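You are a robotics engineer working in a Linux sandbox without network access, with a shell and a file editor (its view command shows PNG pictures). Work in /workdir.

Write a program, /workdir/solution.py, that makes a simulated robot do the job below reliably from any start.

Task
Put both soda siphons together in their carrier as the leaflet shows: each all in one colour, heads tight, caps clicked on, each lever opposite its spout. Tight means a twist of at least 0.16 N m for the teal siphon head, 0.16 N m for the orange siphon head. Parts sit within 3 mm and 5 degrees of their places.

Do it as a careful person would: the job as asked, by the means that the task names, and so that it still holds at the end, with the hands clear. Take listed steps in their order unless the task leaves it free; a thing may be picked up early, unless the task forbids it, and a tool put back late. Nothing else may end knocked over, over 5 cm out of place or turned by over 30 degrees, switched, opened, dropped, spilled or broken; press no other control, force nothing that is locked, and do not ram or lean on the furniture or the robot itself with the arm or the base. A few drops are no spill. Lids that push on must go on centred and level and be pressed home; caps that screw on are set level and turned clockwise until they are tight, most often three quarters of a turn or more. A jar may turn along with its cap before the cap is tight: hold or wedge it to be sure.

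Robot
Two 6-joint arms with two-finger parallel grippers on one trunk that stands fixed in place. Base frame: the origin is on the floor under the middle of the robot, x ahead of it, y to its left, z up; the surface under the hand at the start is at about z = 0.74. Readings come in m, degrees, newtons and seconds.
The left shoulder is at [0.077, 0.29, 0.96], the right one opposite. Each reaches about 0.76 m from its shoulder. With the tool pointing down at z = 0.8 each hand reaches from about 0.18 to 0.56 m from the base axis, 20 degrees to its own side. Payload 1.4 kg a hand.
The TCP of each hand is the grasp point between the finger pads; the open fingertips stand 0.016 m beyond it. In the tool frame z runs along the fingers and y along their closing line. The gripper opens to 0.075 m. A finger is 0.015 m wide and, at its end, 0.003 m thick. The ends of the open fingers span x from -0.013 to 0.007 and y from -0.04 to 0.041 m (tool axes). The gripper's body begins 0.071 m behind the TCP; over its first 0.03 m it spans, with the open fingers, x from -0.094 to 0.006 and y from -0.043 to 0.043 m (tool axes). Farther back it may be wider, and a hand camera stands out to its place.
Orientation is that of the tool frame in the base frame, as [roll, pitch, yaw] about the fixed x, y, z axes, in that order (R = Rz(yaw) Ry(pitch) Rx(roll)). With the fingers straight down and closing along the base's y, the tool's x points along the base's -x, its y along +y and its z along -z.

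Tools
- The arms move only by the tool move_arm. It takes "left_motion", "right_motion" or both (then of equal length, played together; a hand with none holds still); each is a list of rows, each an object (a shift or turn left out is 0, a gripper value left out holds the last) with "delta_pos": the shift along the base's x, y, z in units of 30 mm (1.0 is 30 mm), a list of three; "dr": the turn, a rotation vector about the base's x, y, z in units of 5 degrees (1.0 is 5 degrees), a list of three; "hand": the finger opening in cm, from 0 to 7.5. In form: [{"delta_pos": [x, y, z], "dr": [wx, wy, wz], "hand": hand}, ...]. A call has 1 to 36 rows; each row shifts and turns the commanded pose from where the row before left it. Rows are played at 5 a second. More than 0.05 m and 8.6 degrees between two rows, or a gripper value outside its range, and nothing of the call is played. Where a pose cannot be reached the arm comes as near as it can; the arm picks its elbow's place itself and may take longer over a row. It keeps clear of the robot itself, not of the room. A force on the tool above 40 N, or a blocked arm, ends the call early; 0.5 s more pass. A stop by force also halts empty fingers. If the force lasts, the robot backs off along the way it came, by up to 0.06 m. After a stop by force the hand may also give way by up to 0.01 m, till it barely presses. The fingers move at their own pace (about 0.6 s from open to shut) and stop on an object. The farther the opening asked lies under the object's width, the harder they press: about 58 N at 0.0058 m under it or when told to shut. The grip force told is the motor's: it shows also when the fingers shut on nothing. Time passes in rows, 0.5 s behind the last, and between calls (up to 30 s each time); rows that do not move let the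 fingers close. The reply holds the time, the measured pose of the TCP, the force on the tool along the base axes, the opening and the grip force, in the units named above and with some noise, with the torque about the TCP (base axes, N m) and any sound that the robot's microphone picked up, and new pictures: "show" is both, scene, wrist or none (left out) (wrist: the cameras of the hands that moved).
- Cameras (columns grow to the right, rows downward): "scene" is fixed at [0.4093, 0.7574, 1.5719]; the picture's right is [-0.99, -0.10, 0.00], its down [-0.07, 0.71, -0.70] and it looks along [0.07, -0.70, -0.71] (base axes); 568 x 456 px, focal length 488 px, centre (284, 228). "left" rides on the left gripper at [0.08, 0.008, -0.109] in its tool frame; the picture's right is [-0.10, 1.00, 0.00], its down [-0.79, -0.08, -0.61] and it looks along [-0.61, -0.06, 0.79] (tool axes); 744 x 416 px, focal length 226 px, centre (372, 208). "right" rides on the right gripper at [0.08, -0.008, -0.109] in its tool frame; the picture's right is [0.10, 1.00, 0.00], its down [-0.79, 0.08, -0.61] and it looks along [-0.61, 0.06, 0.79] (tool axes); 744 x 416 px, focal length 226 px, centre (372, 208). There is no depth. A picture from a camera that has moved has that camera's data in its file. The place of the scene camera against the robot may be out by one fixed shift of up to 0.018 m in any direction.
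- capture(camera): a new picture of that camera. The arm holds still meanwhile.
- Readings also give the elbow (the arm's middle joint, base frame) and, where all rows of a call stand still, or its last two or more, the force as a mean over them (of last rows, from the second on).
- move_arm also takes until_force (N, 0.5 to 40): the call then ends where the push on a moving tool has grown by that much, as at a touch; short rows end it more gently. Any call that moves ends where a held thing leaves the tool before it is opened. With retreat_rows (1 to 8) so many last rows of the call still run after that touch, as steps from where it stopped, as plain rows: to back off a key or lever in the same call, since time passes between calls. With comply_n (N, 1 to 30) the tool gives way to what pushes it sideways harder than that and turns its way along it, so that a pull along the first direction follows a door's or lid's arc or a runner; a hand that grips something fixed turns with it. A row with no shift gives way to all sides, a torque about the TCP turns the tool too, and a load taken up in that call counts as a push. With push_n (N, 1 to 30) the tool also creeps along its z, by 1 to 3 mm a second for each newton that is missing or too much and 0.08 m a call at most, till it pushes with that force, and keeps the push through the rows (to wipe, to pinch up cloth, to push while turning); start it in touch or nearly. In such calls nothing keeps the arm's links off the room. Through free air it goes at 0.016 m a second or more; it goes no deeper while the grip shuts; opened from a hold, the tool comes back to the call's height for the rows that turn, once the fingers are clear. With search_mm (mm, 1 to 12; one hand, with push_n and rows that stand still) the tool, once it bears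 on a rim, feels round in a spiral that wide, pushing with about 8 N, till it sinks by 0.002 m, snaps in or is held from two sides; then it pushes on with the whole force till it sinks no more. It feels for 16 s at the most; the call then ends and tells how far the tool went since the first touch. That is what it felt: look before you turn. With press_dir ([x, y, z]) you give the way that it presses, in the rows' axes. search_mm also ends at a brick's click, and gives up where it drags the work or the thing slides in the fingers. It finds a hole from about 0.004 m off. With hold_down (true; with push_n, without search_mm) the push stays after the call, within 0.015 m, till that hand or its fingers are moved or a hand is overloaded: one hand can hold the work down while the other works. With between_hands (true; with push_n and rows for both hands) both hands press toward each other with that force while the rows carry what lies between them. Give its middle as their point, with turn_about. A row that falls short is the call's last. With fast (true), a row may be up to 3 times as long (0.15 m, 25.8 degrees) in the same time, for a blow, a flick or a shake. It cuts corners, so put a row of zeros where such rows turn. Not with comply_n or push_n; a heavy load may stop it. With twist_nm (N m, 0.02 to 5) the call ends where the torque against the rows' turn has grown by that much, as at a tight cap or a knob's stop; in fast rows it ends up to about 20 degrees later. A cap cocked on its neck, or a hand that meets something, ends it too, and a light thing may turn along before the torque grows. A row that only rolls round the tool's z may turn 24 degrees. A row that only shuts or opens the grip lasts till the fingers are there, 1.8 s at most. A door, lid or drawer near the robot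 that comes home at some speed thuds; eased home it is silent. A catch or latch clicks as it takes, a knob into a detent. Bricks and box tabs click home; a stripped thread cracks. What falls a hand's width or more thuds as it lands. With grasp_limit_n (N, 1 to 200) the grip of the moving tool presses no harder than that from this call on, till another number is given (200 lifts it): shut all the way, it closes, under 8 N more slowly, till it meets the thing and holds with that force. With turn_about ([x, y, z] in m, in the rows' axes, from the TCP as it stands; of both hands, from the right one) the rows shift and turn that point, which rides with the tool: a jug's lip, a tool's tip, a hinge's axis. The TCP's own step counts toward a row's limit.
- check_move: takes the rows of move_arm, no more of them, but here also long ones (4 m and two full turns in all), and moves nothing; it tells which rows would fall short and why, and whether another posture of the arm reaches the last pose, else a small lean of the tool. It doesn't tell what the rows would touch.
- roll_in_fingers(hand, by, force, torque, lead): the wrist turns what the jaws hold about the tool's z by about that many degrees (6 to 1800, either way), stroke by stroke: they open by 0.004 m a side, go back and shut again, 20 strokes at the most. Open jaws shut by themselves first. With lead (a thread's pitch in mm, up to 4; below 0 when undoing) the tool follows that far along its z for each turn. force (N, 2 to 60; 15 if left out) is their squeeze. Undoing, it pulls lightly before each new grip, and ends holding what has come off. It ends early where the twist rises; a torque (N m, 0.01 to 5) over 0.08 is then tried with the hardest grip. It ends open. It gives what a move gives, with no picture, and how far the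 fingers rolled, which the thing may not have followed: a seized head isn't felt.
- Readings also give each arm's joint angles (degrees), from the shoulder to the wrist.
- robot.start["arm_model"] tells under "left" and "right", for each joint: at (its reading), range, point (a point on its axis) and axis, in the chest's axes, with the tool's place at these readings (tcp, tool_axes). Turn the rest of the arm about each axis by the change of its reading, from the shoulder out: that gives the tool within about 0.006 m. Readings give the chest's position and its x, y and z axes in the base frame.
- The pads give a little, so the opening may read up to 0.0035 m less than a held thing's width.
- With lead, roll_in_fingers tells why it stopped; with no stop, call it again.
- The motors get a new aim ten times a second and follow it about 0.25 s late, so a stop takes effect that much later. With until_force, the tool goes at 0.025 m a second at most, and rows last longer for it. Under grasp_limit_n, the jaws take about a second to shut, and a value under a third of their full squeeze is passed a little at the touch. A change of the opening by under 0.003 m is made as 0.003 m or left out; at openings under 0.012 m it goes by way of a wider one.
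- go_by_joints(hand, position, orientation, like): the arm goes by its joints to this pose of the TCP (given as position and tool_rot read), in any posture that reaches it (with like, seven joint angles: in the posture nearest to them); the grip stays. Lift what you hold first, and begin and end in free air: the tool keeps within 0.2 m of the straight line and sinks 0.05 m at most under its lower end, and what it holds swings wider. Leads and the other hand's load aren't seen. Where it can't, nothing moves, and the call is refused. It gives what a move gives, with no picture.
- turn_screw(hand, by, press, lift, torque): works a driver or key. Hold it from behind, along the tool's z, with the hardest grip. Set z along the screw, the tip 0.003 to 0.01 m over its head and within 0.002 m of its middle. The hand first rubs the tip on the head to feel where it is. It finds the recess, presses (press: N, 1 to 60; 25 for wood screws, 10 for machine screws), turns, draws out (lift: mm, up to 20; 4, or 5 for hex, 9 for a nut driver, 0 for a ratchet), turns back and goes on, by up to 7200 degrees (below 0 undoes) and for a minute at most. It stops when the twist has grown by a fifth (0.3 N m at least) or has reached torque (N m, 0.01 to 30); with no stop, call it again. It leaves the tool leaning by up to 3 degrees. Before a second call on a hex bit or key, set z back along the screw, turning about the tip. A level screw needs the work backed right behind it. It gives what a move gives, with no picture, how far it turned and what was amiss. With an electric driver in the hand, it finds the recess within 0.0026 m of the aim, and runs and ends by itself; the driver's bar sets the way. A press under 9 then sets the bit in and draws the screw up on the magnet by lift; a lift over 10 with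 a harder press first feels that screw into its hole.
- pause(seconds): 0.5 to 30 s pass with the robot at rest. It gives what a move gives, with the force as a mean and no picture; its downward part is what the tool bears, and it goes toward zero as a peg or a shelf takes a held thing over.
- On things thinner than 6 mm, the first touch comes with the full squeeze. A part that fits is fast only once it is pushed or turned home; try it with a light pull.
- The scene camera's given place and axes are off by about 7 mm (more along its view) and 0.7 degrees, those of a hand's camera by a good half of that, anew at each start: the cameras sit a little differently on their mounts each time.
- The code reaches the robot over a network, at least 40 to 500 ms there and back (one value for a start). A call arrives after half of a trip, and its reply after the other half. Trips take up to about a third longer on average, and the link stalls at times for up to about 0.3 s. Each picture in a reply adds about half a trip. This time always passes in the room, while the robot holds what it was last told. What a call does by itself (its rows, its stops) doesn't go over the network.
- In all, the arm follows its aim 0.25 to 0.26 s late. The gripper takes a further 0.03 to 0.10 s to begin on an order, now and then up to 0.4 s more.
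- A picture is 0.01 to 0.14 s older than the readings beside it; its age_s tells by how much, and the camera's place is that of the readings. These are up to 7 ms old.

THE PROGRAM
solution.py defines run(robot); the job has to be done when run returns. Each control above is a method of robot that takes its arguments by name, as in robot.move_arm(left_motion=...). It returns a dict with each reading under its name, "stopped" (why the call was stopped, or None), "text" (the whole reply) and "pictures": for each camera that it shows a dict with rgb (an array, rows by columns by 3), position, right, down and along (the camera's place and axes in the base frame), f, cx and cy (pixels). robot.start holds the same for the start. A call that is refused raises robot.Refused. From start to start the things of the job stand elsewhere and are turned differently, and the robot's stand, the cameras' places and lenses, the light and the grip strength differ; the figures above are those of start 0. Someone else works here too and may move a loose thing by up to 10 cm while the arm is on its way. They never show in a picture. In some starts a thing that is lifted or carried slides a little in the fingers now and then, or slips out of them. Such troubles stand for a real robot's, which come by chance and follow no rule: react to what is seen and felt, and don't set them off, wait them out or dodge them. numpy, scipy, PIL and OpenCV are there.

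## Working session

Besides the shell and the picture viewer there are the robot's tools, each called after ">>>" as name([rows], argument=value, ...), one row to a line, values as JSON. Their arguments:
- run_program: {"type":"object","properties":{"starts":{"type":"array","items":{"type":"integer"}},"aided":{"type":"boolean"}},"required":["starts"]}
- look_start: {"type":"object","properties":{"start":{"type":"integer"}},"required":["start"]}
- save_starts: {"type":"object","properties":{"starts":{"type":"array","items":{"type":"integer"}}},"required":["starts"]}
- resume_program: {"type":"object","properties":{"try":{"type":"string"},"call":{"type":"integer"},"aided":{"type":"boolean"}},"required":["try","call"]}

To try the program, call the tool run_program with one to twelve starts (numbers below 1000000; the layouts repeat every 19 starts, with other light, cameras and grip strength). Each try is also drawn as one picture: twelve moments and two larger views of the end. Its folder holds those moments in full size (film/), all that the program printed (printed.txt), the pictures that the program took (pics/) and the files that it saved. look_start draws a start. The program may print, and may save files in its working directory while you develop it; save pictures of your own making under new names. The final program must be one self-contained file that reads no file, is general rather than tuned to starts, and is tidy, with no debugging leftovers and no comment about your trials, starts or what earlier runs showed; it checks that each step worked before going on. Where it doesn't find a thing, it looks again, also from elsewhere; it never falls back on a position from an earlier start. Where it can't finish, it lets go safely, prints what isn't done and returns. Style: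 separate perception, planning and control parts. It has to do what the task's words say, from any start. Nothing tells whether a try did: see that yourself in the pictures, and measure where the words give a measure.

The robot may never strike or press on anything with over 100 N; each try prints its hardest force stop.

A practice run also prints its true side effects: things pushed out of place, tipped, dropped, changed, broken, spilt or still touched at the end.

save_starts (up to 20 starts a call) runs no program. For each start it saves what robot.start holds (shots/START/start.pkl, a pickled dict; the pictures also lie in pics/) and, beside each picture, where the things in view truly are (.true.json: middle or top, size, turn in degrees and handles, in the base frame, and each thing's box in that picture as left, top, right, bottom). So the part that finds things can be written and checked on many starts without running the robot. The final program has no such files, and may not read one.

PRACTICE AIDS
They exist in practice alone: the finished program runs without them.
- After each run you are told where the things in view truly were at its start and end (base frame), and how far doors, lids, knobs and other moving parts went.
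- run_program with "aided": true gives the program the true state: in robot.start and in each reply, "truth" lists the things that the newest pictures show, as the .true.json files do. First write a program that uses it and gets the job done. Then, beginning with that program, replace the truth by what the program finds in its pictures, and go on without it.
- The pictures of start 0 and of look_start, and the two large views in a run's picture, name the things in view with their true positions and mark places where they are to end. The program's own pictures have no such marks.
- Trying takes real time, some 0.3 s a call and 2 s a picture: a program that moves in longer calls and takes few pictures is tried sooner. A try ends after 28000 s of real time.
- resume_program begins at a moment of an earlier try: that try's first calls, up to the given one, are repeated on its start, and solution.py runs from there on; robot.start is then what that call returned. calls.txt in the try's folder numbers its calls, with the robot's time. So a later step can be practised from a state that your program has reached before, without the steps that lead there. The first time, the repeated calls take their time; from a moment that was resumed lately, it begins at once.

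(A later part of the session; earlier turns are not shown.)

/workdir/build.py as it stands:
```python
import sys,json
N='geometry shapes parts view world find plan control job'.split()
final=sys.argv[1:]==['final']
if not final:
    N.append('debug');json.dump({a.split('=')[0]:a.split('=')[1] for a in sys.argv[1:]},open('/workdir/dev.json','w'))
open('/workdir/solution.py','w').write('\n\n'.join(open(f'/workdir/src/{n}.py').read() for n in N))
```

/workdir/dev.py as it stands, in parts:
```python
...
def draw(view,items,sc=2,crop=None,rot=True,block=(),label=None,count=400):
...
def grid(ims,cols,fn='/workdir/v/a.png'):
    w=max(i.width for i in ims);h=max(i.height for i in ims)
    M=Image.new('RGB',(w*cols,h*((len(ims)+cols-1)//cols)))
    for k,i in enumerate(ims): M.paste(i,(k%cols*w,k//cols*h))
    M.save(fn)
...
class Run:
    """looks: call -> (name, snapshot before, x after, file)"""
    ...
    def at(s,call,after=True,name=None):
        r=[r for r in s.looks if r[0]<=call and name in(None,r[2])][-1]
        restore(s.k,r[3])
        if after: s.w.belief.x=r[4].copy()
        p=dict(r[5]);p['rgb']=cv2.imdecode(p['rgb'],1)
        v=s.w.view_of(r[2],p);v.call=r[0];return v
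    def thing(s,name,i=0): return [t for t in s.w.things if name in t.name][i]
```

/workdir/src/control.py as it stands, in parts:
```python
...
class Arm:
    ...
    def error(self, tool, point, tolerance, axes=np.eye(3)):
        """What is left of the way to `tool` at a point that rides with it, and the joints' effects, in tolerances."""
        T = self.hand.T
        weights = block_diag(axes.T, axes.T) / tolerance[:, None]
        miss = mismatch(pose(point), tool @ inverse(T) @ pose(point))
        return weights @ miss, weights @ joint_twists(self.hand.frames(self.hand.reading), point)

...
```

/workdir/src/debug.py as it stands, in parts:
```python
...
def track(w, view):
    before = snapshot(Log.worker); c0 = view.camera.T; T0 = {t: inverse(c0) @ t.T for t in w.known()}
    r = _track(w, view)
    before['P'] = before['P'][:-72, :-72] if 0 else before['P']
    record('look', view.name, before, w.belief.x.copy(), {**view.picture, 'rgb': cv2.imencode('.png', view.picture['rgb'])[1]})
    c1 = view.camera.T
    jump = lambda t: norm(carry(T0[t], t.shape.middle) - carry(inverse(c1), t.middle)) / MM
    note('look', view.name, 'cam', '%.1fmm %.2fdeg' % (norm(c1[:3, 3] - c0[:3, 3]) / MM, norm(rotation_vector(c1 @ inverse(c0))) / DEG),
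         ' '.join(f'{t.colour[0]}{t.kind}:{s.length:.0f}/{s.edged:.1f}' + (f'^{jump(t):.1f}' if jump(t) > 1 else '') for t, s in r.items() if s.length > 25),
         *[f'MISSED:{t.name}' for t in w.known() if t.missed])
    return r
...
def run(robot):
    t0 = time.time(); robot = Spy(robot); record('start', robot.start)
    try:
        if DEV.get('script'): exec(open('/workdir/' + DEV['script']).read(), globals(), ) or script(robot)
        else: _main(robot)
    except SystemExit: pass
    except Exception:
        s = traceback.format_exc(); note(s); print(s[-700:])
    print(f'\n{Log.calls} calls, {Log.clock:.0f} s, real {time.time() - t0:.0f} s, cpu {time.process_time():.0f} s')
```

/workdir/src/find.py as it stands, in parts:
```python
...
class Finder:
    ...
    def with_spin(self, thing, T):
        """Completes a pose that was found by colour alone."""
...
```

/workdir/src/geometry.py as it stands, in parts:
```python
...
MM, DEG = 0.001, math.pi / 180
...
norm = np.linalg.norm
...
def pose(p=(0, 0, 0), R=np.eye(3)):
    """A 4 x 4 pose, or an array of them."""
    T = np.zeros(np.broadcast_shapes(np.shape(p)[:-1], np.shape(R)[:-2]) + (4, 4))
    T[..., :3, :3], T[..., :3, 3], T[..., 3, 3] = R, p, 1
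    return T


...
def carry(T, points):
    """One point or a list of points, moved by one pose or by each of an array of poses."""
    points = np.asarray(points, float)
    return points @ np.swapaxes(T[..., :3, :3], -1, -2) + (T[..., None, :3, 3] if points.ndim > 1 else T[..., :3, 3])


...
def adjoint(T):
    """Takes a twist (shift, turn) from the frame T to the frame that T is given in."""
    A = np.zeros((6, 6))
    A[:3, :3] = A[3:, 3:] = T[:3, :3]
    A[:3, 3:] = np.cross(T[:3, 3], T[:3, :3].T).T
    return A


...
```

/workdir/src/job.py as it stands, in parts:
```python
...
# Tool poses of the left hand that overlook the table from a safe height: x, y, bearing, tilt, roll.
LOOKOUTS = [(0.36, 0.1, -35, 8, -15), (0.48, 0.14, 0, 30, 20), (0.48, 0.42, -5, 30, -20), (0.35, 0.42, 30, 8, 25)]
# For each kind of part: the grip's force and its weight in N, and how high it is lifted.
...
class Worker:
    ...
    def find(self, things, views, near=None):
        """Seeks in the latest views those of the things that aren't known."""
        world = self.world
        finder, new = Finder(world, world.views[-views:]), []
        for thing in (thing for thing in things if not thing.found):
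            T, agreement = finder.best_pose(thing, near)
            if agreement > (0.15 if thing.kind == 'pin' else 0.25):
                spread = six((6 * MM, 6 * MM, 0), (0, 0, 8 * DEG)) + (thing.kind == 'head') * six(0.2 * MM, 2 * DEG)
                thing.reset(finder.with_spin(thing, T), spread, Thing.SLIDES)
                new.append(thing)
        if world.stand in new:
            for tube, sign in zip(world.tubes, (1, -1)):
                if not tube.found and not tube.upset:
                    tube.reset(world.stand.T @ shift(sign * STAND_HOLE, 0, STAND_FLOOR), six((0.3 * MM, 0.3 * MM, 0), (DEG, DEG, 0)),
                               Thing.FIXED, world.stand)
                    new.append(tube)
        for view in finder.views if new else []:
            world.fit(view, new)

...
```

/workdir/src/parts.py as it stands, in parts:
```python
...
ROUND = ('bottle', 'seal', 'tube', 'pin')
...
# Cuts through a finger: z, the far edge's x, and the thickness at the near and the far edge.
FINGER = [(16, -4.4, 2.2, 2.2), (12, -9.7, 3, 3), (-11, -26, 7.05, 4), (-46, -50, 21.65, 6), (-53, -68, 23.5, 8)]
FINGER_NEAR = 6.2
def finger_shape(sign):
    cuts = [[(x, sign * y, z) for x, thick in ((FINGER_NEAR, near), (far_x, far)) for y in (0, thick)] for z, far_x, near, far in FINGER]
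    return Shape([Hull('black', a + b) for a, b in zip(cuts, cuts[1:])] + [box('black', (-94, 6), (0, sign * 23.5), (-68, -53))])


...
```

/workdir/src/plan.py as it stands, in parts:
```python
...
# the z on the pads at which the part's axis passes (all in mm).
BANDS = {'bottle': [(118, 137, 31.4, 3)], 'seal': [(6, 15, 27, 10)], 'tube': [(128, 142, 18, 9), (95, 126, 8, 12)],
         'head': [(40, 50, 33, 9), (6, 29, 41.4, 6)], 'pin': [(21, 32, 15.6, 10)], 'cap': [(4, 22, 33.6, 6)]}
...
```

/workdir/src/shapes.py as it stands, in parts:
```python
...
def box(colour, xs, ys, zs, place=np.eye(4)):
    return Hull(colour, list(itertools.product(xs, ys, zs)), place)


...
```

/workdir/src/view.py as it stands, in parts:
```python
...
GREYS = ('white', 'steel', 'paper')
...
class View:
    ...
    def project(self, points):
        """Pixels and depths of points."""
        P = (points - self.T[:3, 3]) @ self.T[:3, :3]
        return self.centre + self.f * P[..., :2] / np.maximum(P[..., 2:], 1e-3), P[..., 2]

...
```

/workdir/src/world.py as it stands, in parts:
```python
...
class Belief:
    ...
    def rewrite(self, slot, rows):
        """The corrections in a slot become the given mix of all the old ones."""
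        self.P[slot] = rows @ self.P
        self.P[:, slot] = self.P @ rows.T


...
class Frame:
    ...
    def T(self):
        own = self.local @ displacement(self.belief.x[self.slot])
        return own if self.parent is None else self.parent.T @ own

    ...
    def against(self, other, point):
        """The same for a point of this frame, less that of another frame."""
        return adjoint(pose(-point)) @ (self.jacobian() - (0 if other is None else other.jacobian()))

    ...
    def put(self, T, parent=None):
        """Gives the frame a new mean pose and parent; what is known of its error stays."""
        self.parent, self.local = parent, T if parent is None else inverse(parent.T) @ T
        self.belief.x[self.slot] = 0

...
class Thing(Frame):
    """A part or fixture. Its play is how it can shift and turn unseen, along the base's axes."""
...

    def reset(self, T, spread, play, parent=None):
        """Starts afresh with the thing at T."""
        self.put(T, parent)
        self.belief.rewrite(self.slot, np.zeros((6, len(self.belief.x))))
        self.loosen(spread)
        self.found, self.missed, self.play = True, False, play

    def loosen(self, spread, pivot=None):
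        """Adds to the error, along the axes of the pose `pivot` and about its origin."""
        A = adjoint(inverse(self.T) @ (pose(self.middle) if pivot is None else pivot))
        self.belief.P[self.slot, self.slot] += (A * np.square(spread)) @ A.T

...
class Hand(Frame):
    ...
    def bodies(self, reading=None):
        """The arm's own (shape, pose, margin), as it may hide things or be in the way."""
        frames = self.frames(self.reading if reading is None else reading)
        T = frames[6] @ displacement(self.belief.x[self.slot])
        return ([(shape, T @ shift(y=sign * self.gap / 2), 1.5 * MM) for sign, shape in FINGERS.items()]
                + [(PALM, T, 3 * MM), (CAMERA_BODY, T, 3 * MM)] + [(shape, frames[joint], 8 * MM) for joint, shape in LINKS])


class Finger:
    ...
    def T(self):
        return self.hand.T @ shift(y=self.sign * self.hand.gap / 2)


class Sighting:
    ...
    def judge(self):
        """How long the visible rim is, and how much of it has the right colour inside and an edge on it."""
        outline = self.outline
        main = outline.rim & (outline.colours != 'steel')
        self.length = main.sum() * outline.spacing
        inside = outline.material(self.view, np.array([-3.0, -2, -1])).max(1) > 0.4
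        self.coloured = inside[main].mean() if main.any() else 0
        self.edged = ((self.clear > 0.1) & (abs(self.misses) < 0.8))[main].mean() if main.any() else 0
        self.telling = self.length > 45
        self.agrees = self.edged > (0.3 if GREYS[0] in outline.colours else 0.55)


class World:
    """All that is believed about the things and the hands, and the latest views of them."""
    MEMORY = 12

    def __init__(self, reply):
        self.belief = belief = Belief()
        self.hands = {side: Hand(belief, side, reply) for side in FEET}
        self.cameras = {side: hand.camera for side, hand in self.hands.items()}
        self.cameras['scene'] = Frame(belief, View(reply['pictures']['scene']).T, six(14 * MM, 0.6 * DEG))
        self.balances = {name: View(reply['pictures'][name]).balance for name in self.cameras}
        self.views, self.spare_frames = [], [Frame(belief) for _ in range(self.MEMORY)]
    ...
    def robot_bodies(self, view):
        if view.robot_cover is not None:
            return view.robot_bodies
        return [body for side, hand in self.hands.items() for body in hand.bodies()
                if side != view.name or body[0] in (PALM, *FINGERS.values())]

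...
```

View /workdir/v/a.png

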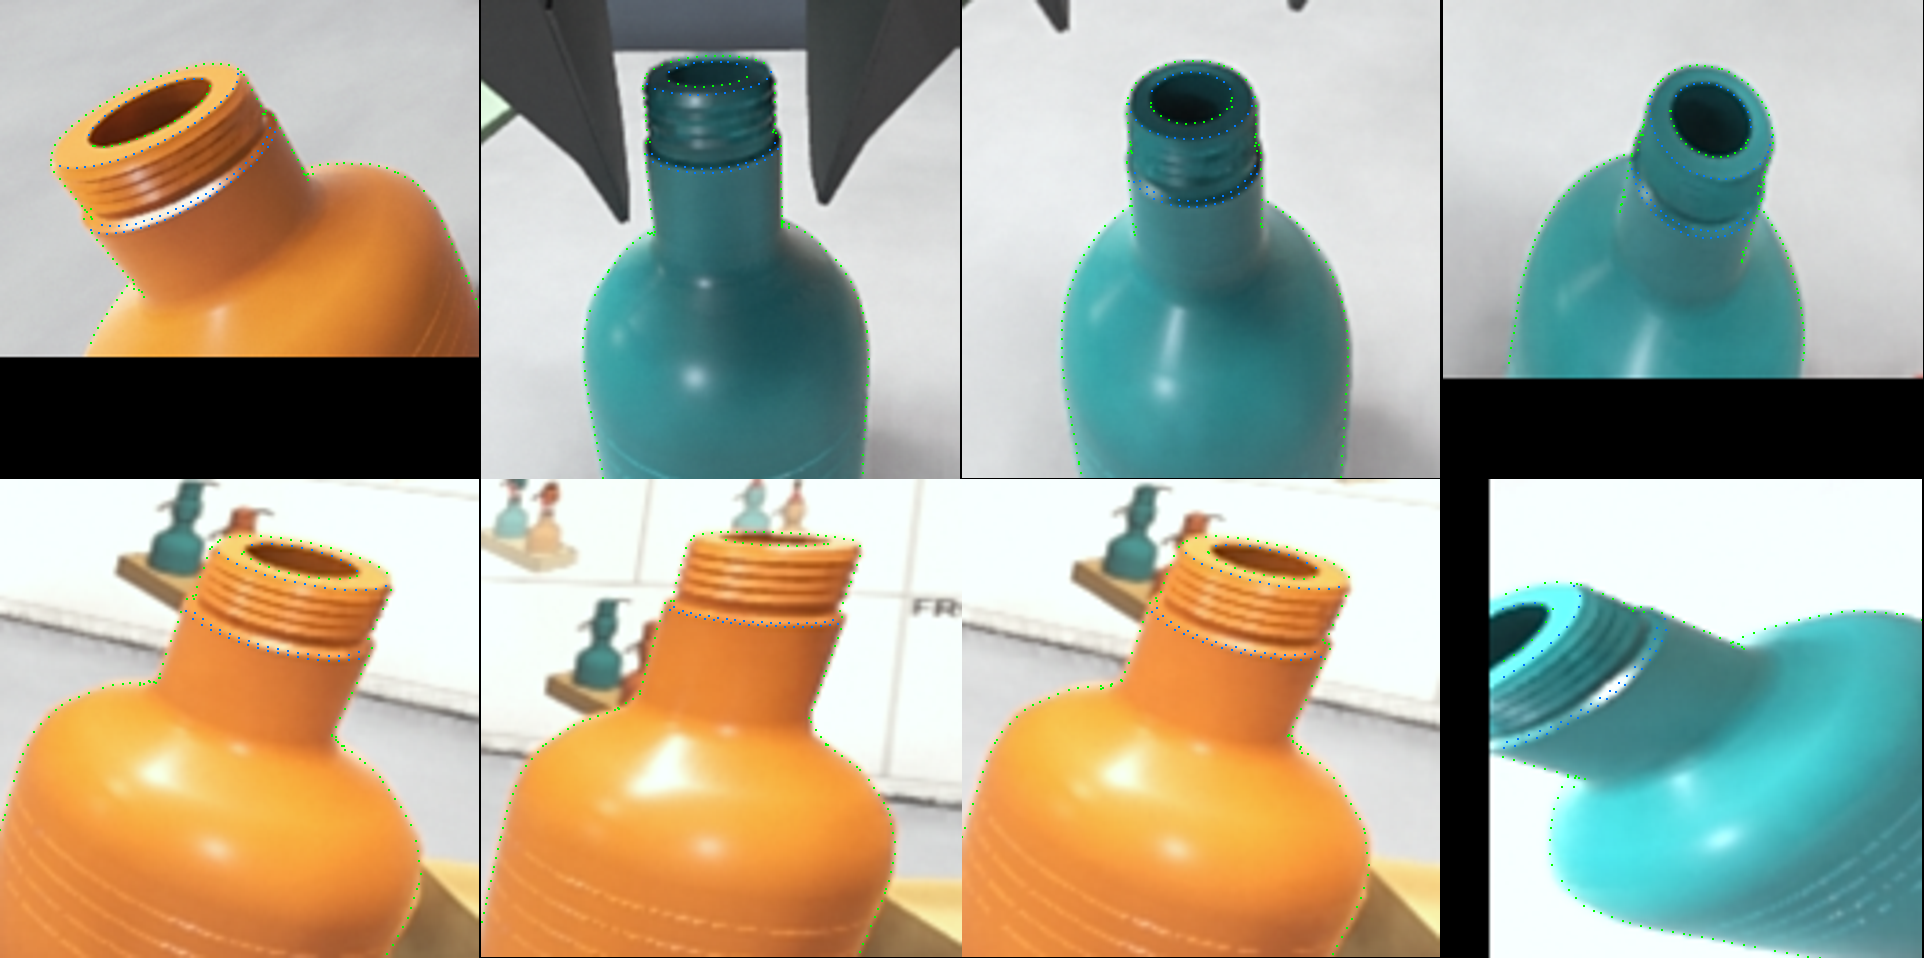

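```bash
cd /workdir && cat > sub.py <<'EOF'
import os
os.chdir('/workdir')
def sub(fn,a,b,cnt=1):
    fn=fn if '/' in fn else f'src/{fn}.py'
    s=open(fn).read()
    assert a in s,(fn,a)
    open(fn,'w').write(s.replace(a,b,cnt))
def span_sub(fn,a,b,new):
    """replace from the start of a up to (not including) b"""
    fn=fn if '/' in fn else f'src/{fn}.py'
    s=open(fn).read();i=s.index(a);j=len(s) if b is None else s.index(b,i+1)
    open(fn,'w').write(s[:i]+new+s[j:])
EOF
python3 - <<'EOF'
from sub import *
span_sub('parts',"    'bottle': [","    'seal'","""    'bottle': [(0, 0), (35.2, 0), (37.9, 3), (37.9, 78), (37, 87), (34, 95), (28.5, 102), (20.7, 108), (15.8, 114), (15.8, 138),
               (14.7, 139), (14.7, 153.6), (14, 155), (9.2, 155), (9.2, 10), (0, 10)],
""")
sub('parts',"(-11, -26, 7.05, 4), (-46, -50, 21.65, 6), (-53, -68, 23.5, 8)]","(-11, -27, 7.05, 4), (-27, -42, 13.7, 7), (-39, -60, 18.7, 12), (-48, -84, 22.5, 17)]")
sub('parts',"box('black', (-94, 6), (0, sign * 23.5), (-68, -53))","box('black', (-88, 6), (0, sign * 23.5), (-68, -48))")
sub('debug',"before['P'] = before['P'][:-72, :-72] if 0 else before['P']\n    ","")
sub('world','''    def reset(self, T, spread, play, parent=None):
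        """Starts afresh with the thing at T."""
        self.put(T, parent)
        self.belief.rewrite(self.slot, np.zeros((6, len(self.belief.x))))
''','''    def reset(self, T, spread, play, parent=None, camera=None):
        """Starts afresh with the thing at T. If a camera saw it there on the table, it shares that camera's error."""
        self.put(T, parent)
        J = np.zeros((6, len(self.belief.x)))
        if camera is not None:
            ray, seen = T[:3, 3] - camera.T[:3, 3], camera.against(None, T[:3, 3])
            J[:3], J[5] = seen[:3] - np.outer(ray / min(ray[2], -0.3 * norm(ray)), seen[2]), seen[5]
            J[2] = 0
        self.belief.rewrite(self.slot, adjoint(pose(R=T[:3, :3].T)) @ J)
''')
sub('job',"thing.reset(finder.with_spin(thing, T), spread, Thing.SLIDES)","thing.reset(finder.with_spin(thing, T), spread, Thing.SLIDES, camera=finder.views[-1].camera)")
span_sub('world',"        self.edged = ","\n\nclass World","""        depths = self.view.project(carry(self.thing.T, outline.local))[1]
        self.edged = ((self.clear > 0.1) & (abs(self.misses) < 0.6 + 0.3 * MM * self.view.f / depths))[main].mean() if main.any() else 0
        self.telling = self.length > 45
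        self.agrees = self.edged > (0.3 if GREYS[0] in outline.colours else 0.5)
""")
sub('job',"(0.36, 0.1, -35, 8, -15)","(0.37, 0.12, -30, 10, -15)")
sub('plan',"31.4, 3)","31.6, 3)")
EOF
cat > t9.py <<'EOF'
exec(open('/workdir/dev.py').read())
r=Run('008');w=r.w
v=r.at(36);v.T=v.camera.T
B=[(s,T) for s,T,m in w.hands['right'].bodies()]
ims=[draw(v,B,2.5,(0,50,250,330))]
v=r.at(24);v.T=v.camera.T;ims.append(draw(v,[(s,T) for s,T,m in w.robot_bodies(v)],2.3,(220,140,530,416)))
v=r.at(19);v.T=v.camera.T;ims.append(draw(v,[(s,T) for s,T,m in w.robot_bodies(v)],2,(250,0,568,400),False))
grid(ims,3)
EOF
python3 t9.py
```

```text
(no output)
```

View /workdir/v/a.png

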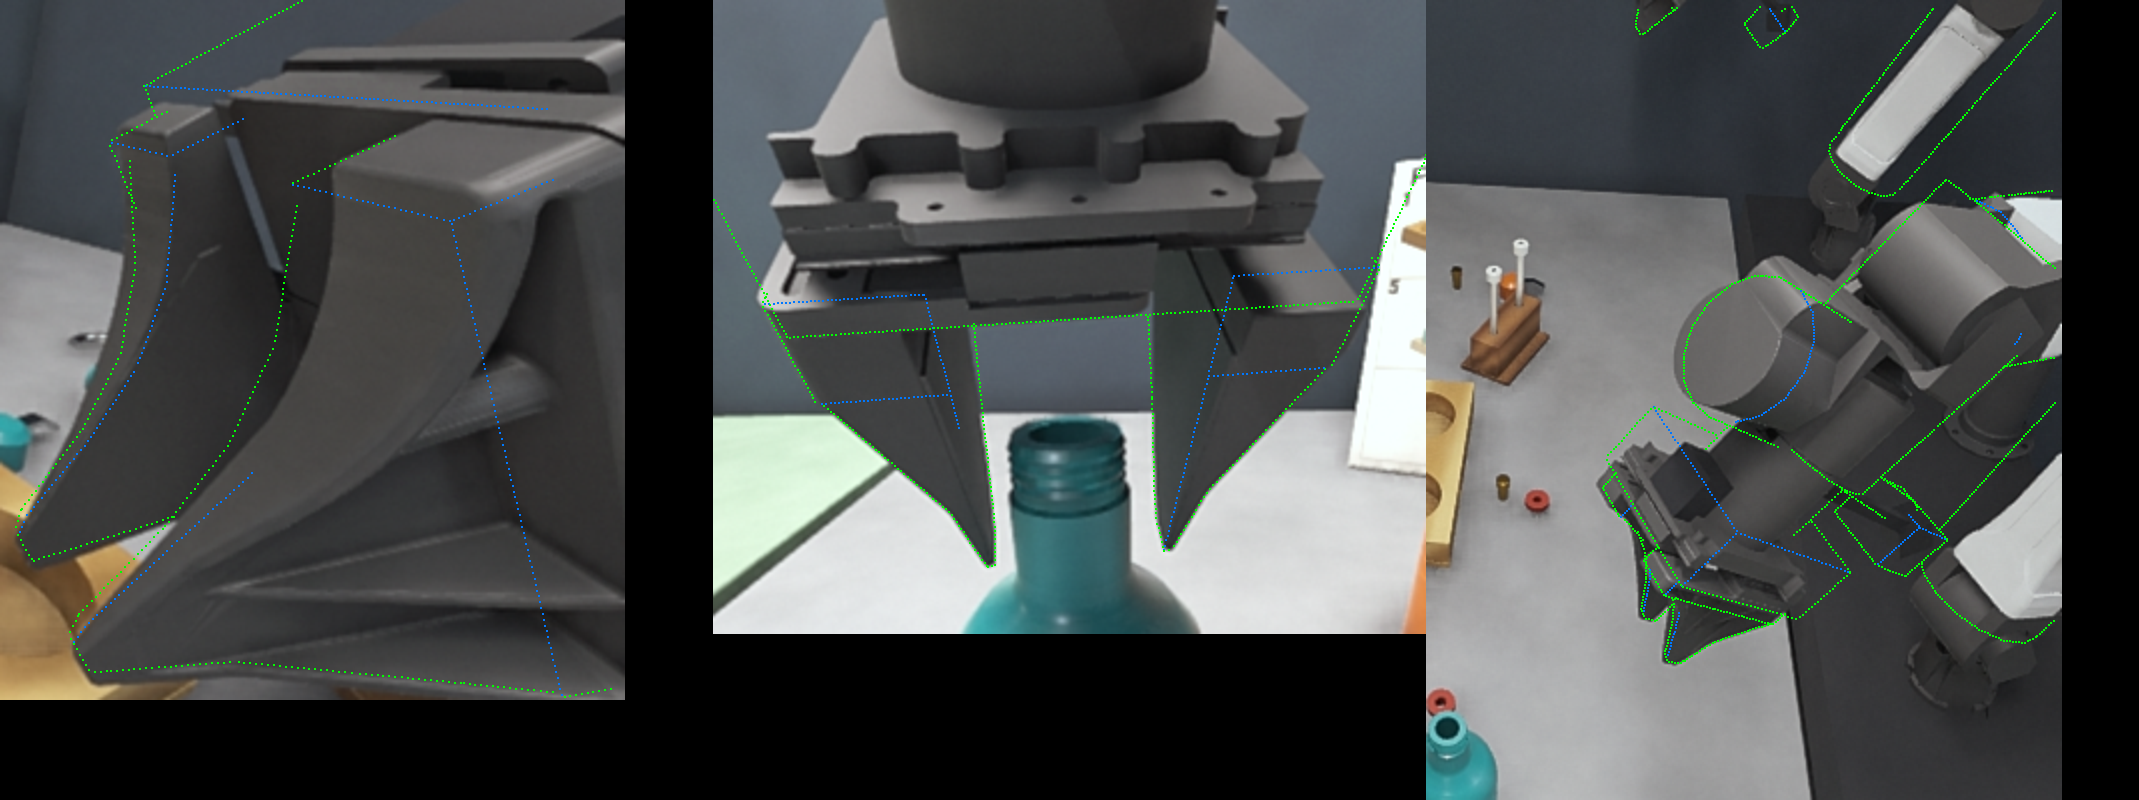

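```bash
cd /workdir && python3 - <<'EOF'
from sub import *
sub('parts',"(-27, -42, 13.7, 7), (-39, -60, 18.7, 12), (-48, -84, 22.5, 17)]","(-27, -40, 13.7, 7), (-40, -57, 19, 12), (-51, -82, 23.5, 18)]")
sub('parts',"box('black', (-88, 6), (0, sign * 23.5), (-68, -48))","box('black', (-88, 6), (0, sign * 23.5), (-68, -51))")
sub('world',"""        self.belief.P[self.slot, self.slot] += (A * np""","""        A[5] *= self.kind not in ROUND
        self.belief.P[self.slot, self.slot] += (A * np""")
sub('debug',"cpu {time.process_time():.0f} s')","cpu {time.process_time():.0f} s, {__import__(\"resource\").getrusage(0).ru_maxrss // 1024} MB')")
sub('debug',"print(s[-700:])","print(s[-200:])")
EOF
python3 build.py stop=tube pulses=1
```

```text
(no output)
```

>>> run_program(starts=[0,6], aided=true)

```text
start 0: the program ran to its end; ended at 202 s after 124 calls; force stops 0; side effects: none; picture: runs/009_start0/film.png
truly, at the start (base frame, m): teal siphon bottle middle [0.461, 0.403, 0.817], turned -59.0 degrees; rubber neck seal middle [0.484, 0.303, 0.747], turned 65.0 degrees; dip tube middle [0.479, -0.183, 0.819], turned -115.0 degrees; brass valve pin middle [0.449, 0.036, 0.756], turned 96.0 degrees; orange siphon bottle middle [0.564, 0.221, 0.817], turned 79.0 degrees; rubber neck seal middle [0.41, 0.047, 0.747], turned 91.0 degrees; dip tube middle [0.452, -0.241, 0.819], turned -115.0 degrees; brass valve pin middle [0.545, -0.345, 0.756], turned 4.0 degrees; teal siphon head middle [0.625, -0.257, 0.756], turned 91.0 degrees; teal lever cap middle [0.635, -0.171, 0.754], turned 176.0 degrees; orange siphon head middle [0.687, -0.354, 0.756], turned 22.0 degrees; orange lever cap middle [0.454, -0.34, 0.754], turned 94.0 degrees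; siphon carrier middle [0.55, 0.02, 0.762], turned -90.0 degrees; tube stand middle [0.466, -0.212, 0.769], turned -115.0 degrees
truly, at the end (base frame, m): teal siphon bottle middle [0.551, 0.082, 0.829], turned -91.0 degrees; rubber neck seal middle [0.483, 0.303, 0.747], turned 67.0 degrees; dip tube middle [0.479, -0.183, 0.819], turned -115.0 degrees; brass valve pin middle [0.449, 0.036, 0.756], turned 96.0 degrees; orange siphon bottle middle [0.551, -0.042, 0.829], turned 48.0 degrees; rubber neck seal middle [0.41, 0.047, 0.747], turned 91.0 degrees; dip tube middle [0.452, -0.241, 0.819], turned -115.0 degrees; brass valve pin middle [0.545, -0.345, 0.756], turned 4.0 degrees; teal siphon head middle [0.625, -0.257, 0.756], turned 91.0 degrees; teal lever cap middle [0.635, -0.171, 0.754], turned 176.0 degrees; orange siphon head middle [0.687, -0.354, 0.756], turned 22.0 degrees; orange lever cap middle [0.454, -0.34, 0.754], turned 94.0 degrees; tube stand middle [0.466, -0.212, 0.769], turned -115.0 degrees; siphon carrier middle [0.55, 0.02, 0.762], turned -90.0 degrees; soda siphon leaflet middle [0.845, -0.022, 0.873], turned -110.0 degrees
19 teal bottle; 82 orange bottle; 117 red seal; , leg.width)
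    ~~~~~~~~~^^^^^^^^^^^^^^^^^^^^^^^
  File "solution.py", line 1679, in grip
    raise Setback(f'the fingers missed the {part.name}')
<run_path>.Setback: the fingers missed the red seal


124 calls, 202 s, real 309 s, cpu 27 s, 451 MB

start 6: the program ran to its end; ended at 101 s after 57 calls; force stops 0; side effects: none; picture: runs/009_start6/film.png
truly, at the start (base frame, m): teal siphon bottle middle [0.504, 0.135, 0.817], turned 48.0 degrees; rubber neck seal middle [0.331, 0.07, 0.747], turned -35.0 degrees; dip tube middle [0.389, -0.304, 0.819], turned -94.0 degrees; brass valve pin middle [0.355, -0.167, 0.756], turned 117.0 degrees; orange siphon bottle middle [0.279, 0.155, 0.817], turned 113.0 degrees; rubber neck seal middle [0.413, -0.18, 0.747], turned 92.0 degrees; dip tube middle [0.385, -0.368, 0.819], turned -94.0 degrees; brass valve pin middle [0.464, -0.329, 0.756], turned 170.0 degrees; teal siphon head middle [0.281, -0.544, 0.756], turned 134.0 degrees; teal lever cap middle [0.533, -0.309, 0.754], turned -82.0 degrees; orange siphon head middle [0.477, -0.559, 0.756], turned 17.0 degrees; orange lever cap middle [0.624, -0.395, 0.754], turned 172.0 degrees; tube stand middle [0.387, -0.336, 0.769], turned -94.0 degrees; siphon carrier middle [0.5, -0.13, 0.762], turned -90.0 degrees
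truly, at the end (base frame, m): teal siphon bottle middle [0.397, -0.249, 0.778], turned 37.0 degrees; rubber neck seal middle [0.331, 0.07, 0.747], turned -35.0 degrees; dip tube middle [0.386, -0.313, 0.819], turned -96.0 degrees; brass valve pin middle [0.346, -0.155, 0.747], turned 59.0 degrees; orange siphon bottle middle [0.279, 0.155, 0.817], turned 113.0 degrees; dip tube middle [0.382, -0.38, 0.819], turned -92.0 degrees; brass valve pin middle [0.464, -0.329, 0.756], turned 170.0 degrees; teal siphon head middle [0.281, -0.544, 0.756], turned 134.0 degrees; teal lever cap middle [0.533, -0.309, 0.754], turned -82.0 degrees; orange siphon head middle [0.477, -0.559, 0.756], turned 17.0 degrees; orange lever cap middle [0.624, -0.395, 0.754], turned 172.0 degrees; tube stand middle [0.385, -0.346, 0.769], turned -95.0 degrees; siphon carrier middle [0.5, -0.13, 0.762], turned -90.0 degrees; soda siphon leaflet middle [0.76, -0.099, 0.873], turned -70.0 degrees
19 teal bottle; ~~~~~~~~^^^^^^^^^^^^^^^^^^^^^^^^^^^^^^
  File "solution.py", line 1654, in check_sight
    raise Setback(f"the {thing.name} isn't where it was")
<run_path>.Setback: the teal bottle isn't where it was


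57 calls, 101 s, real 148 s, cpu 18 s, 440 MB
```

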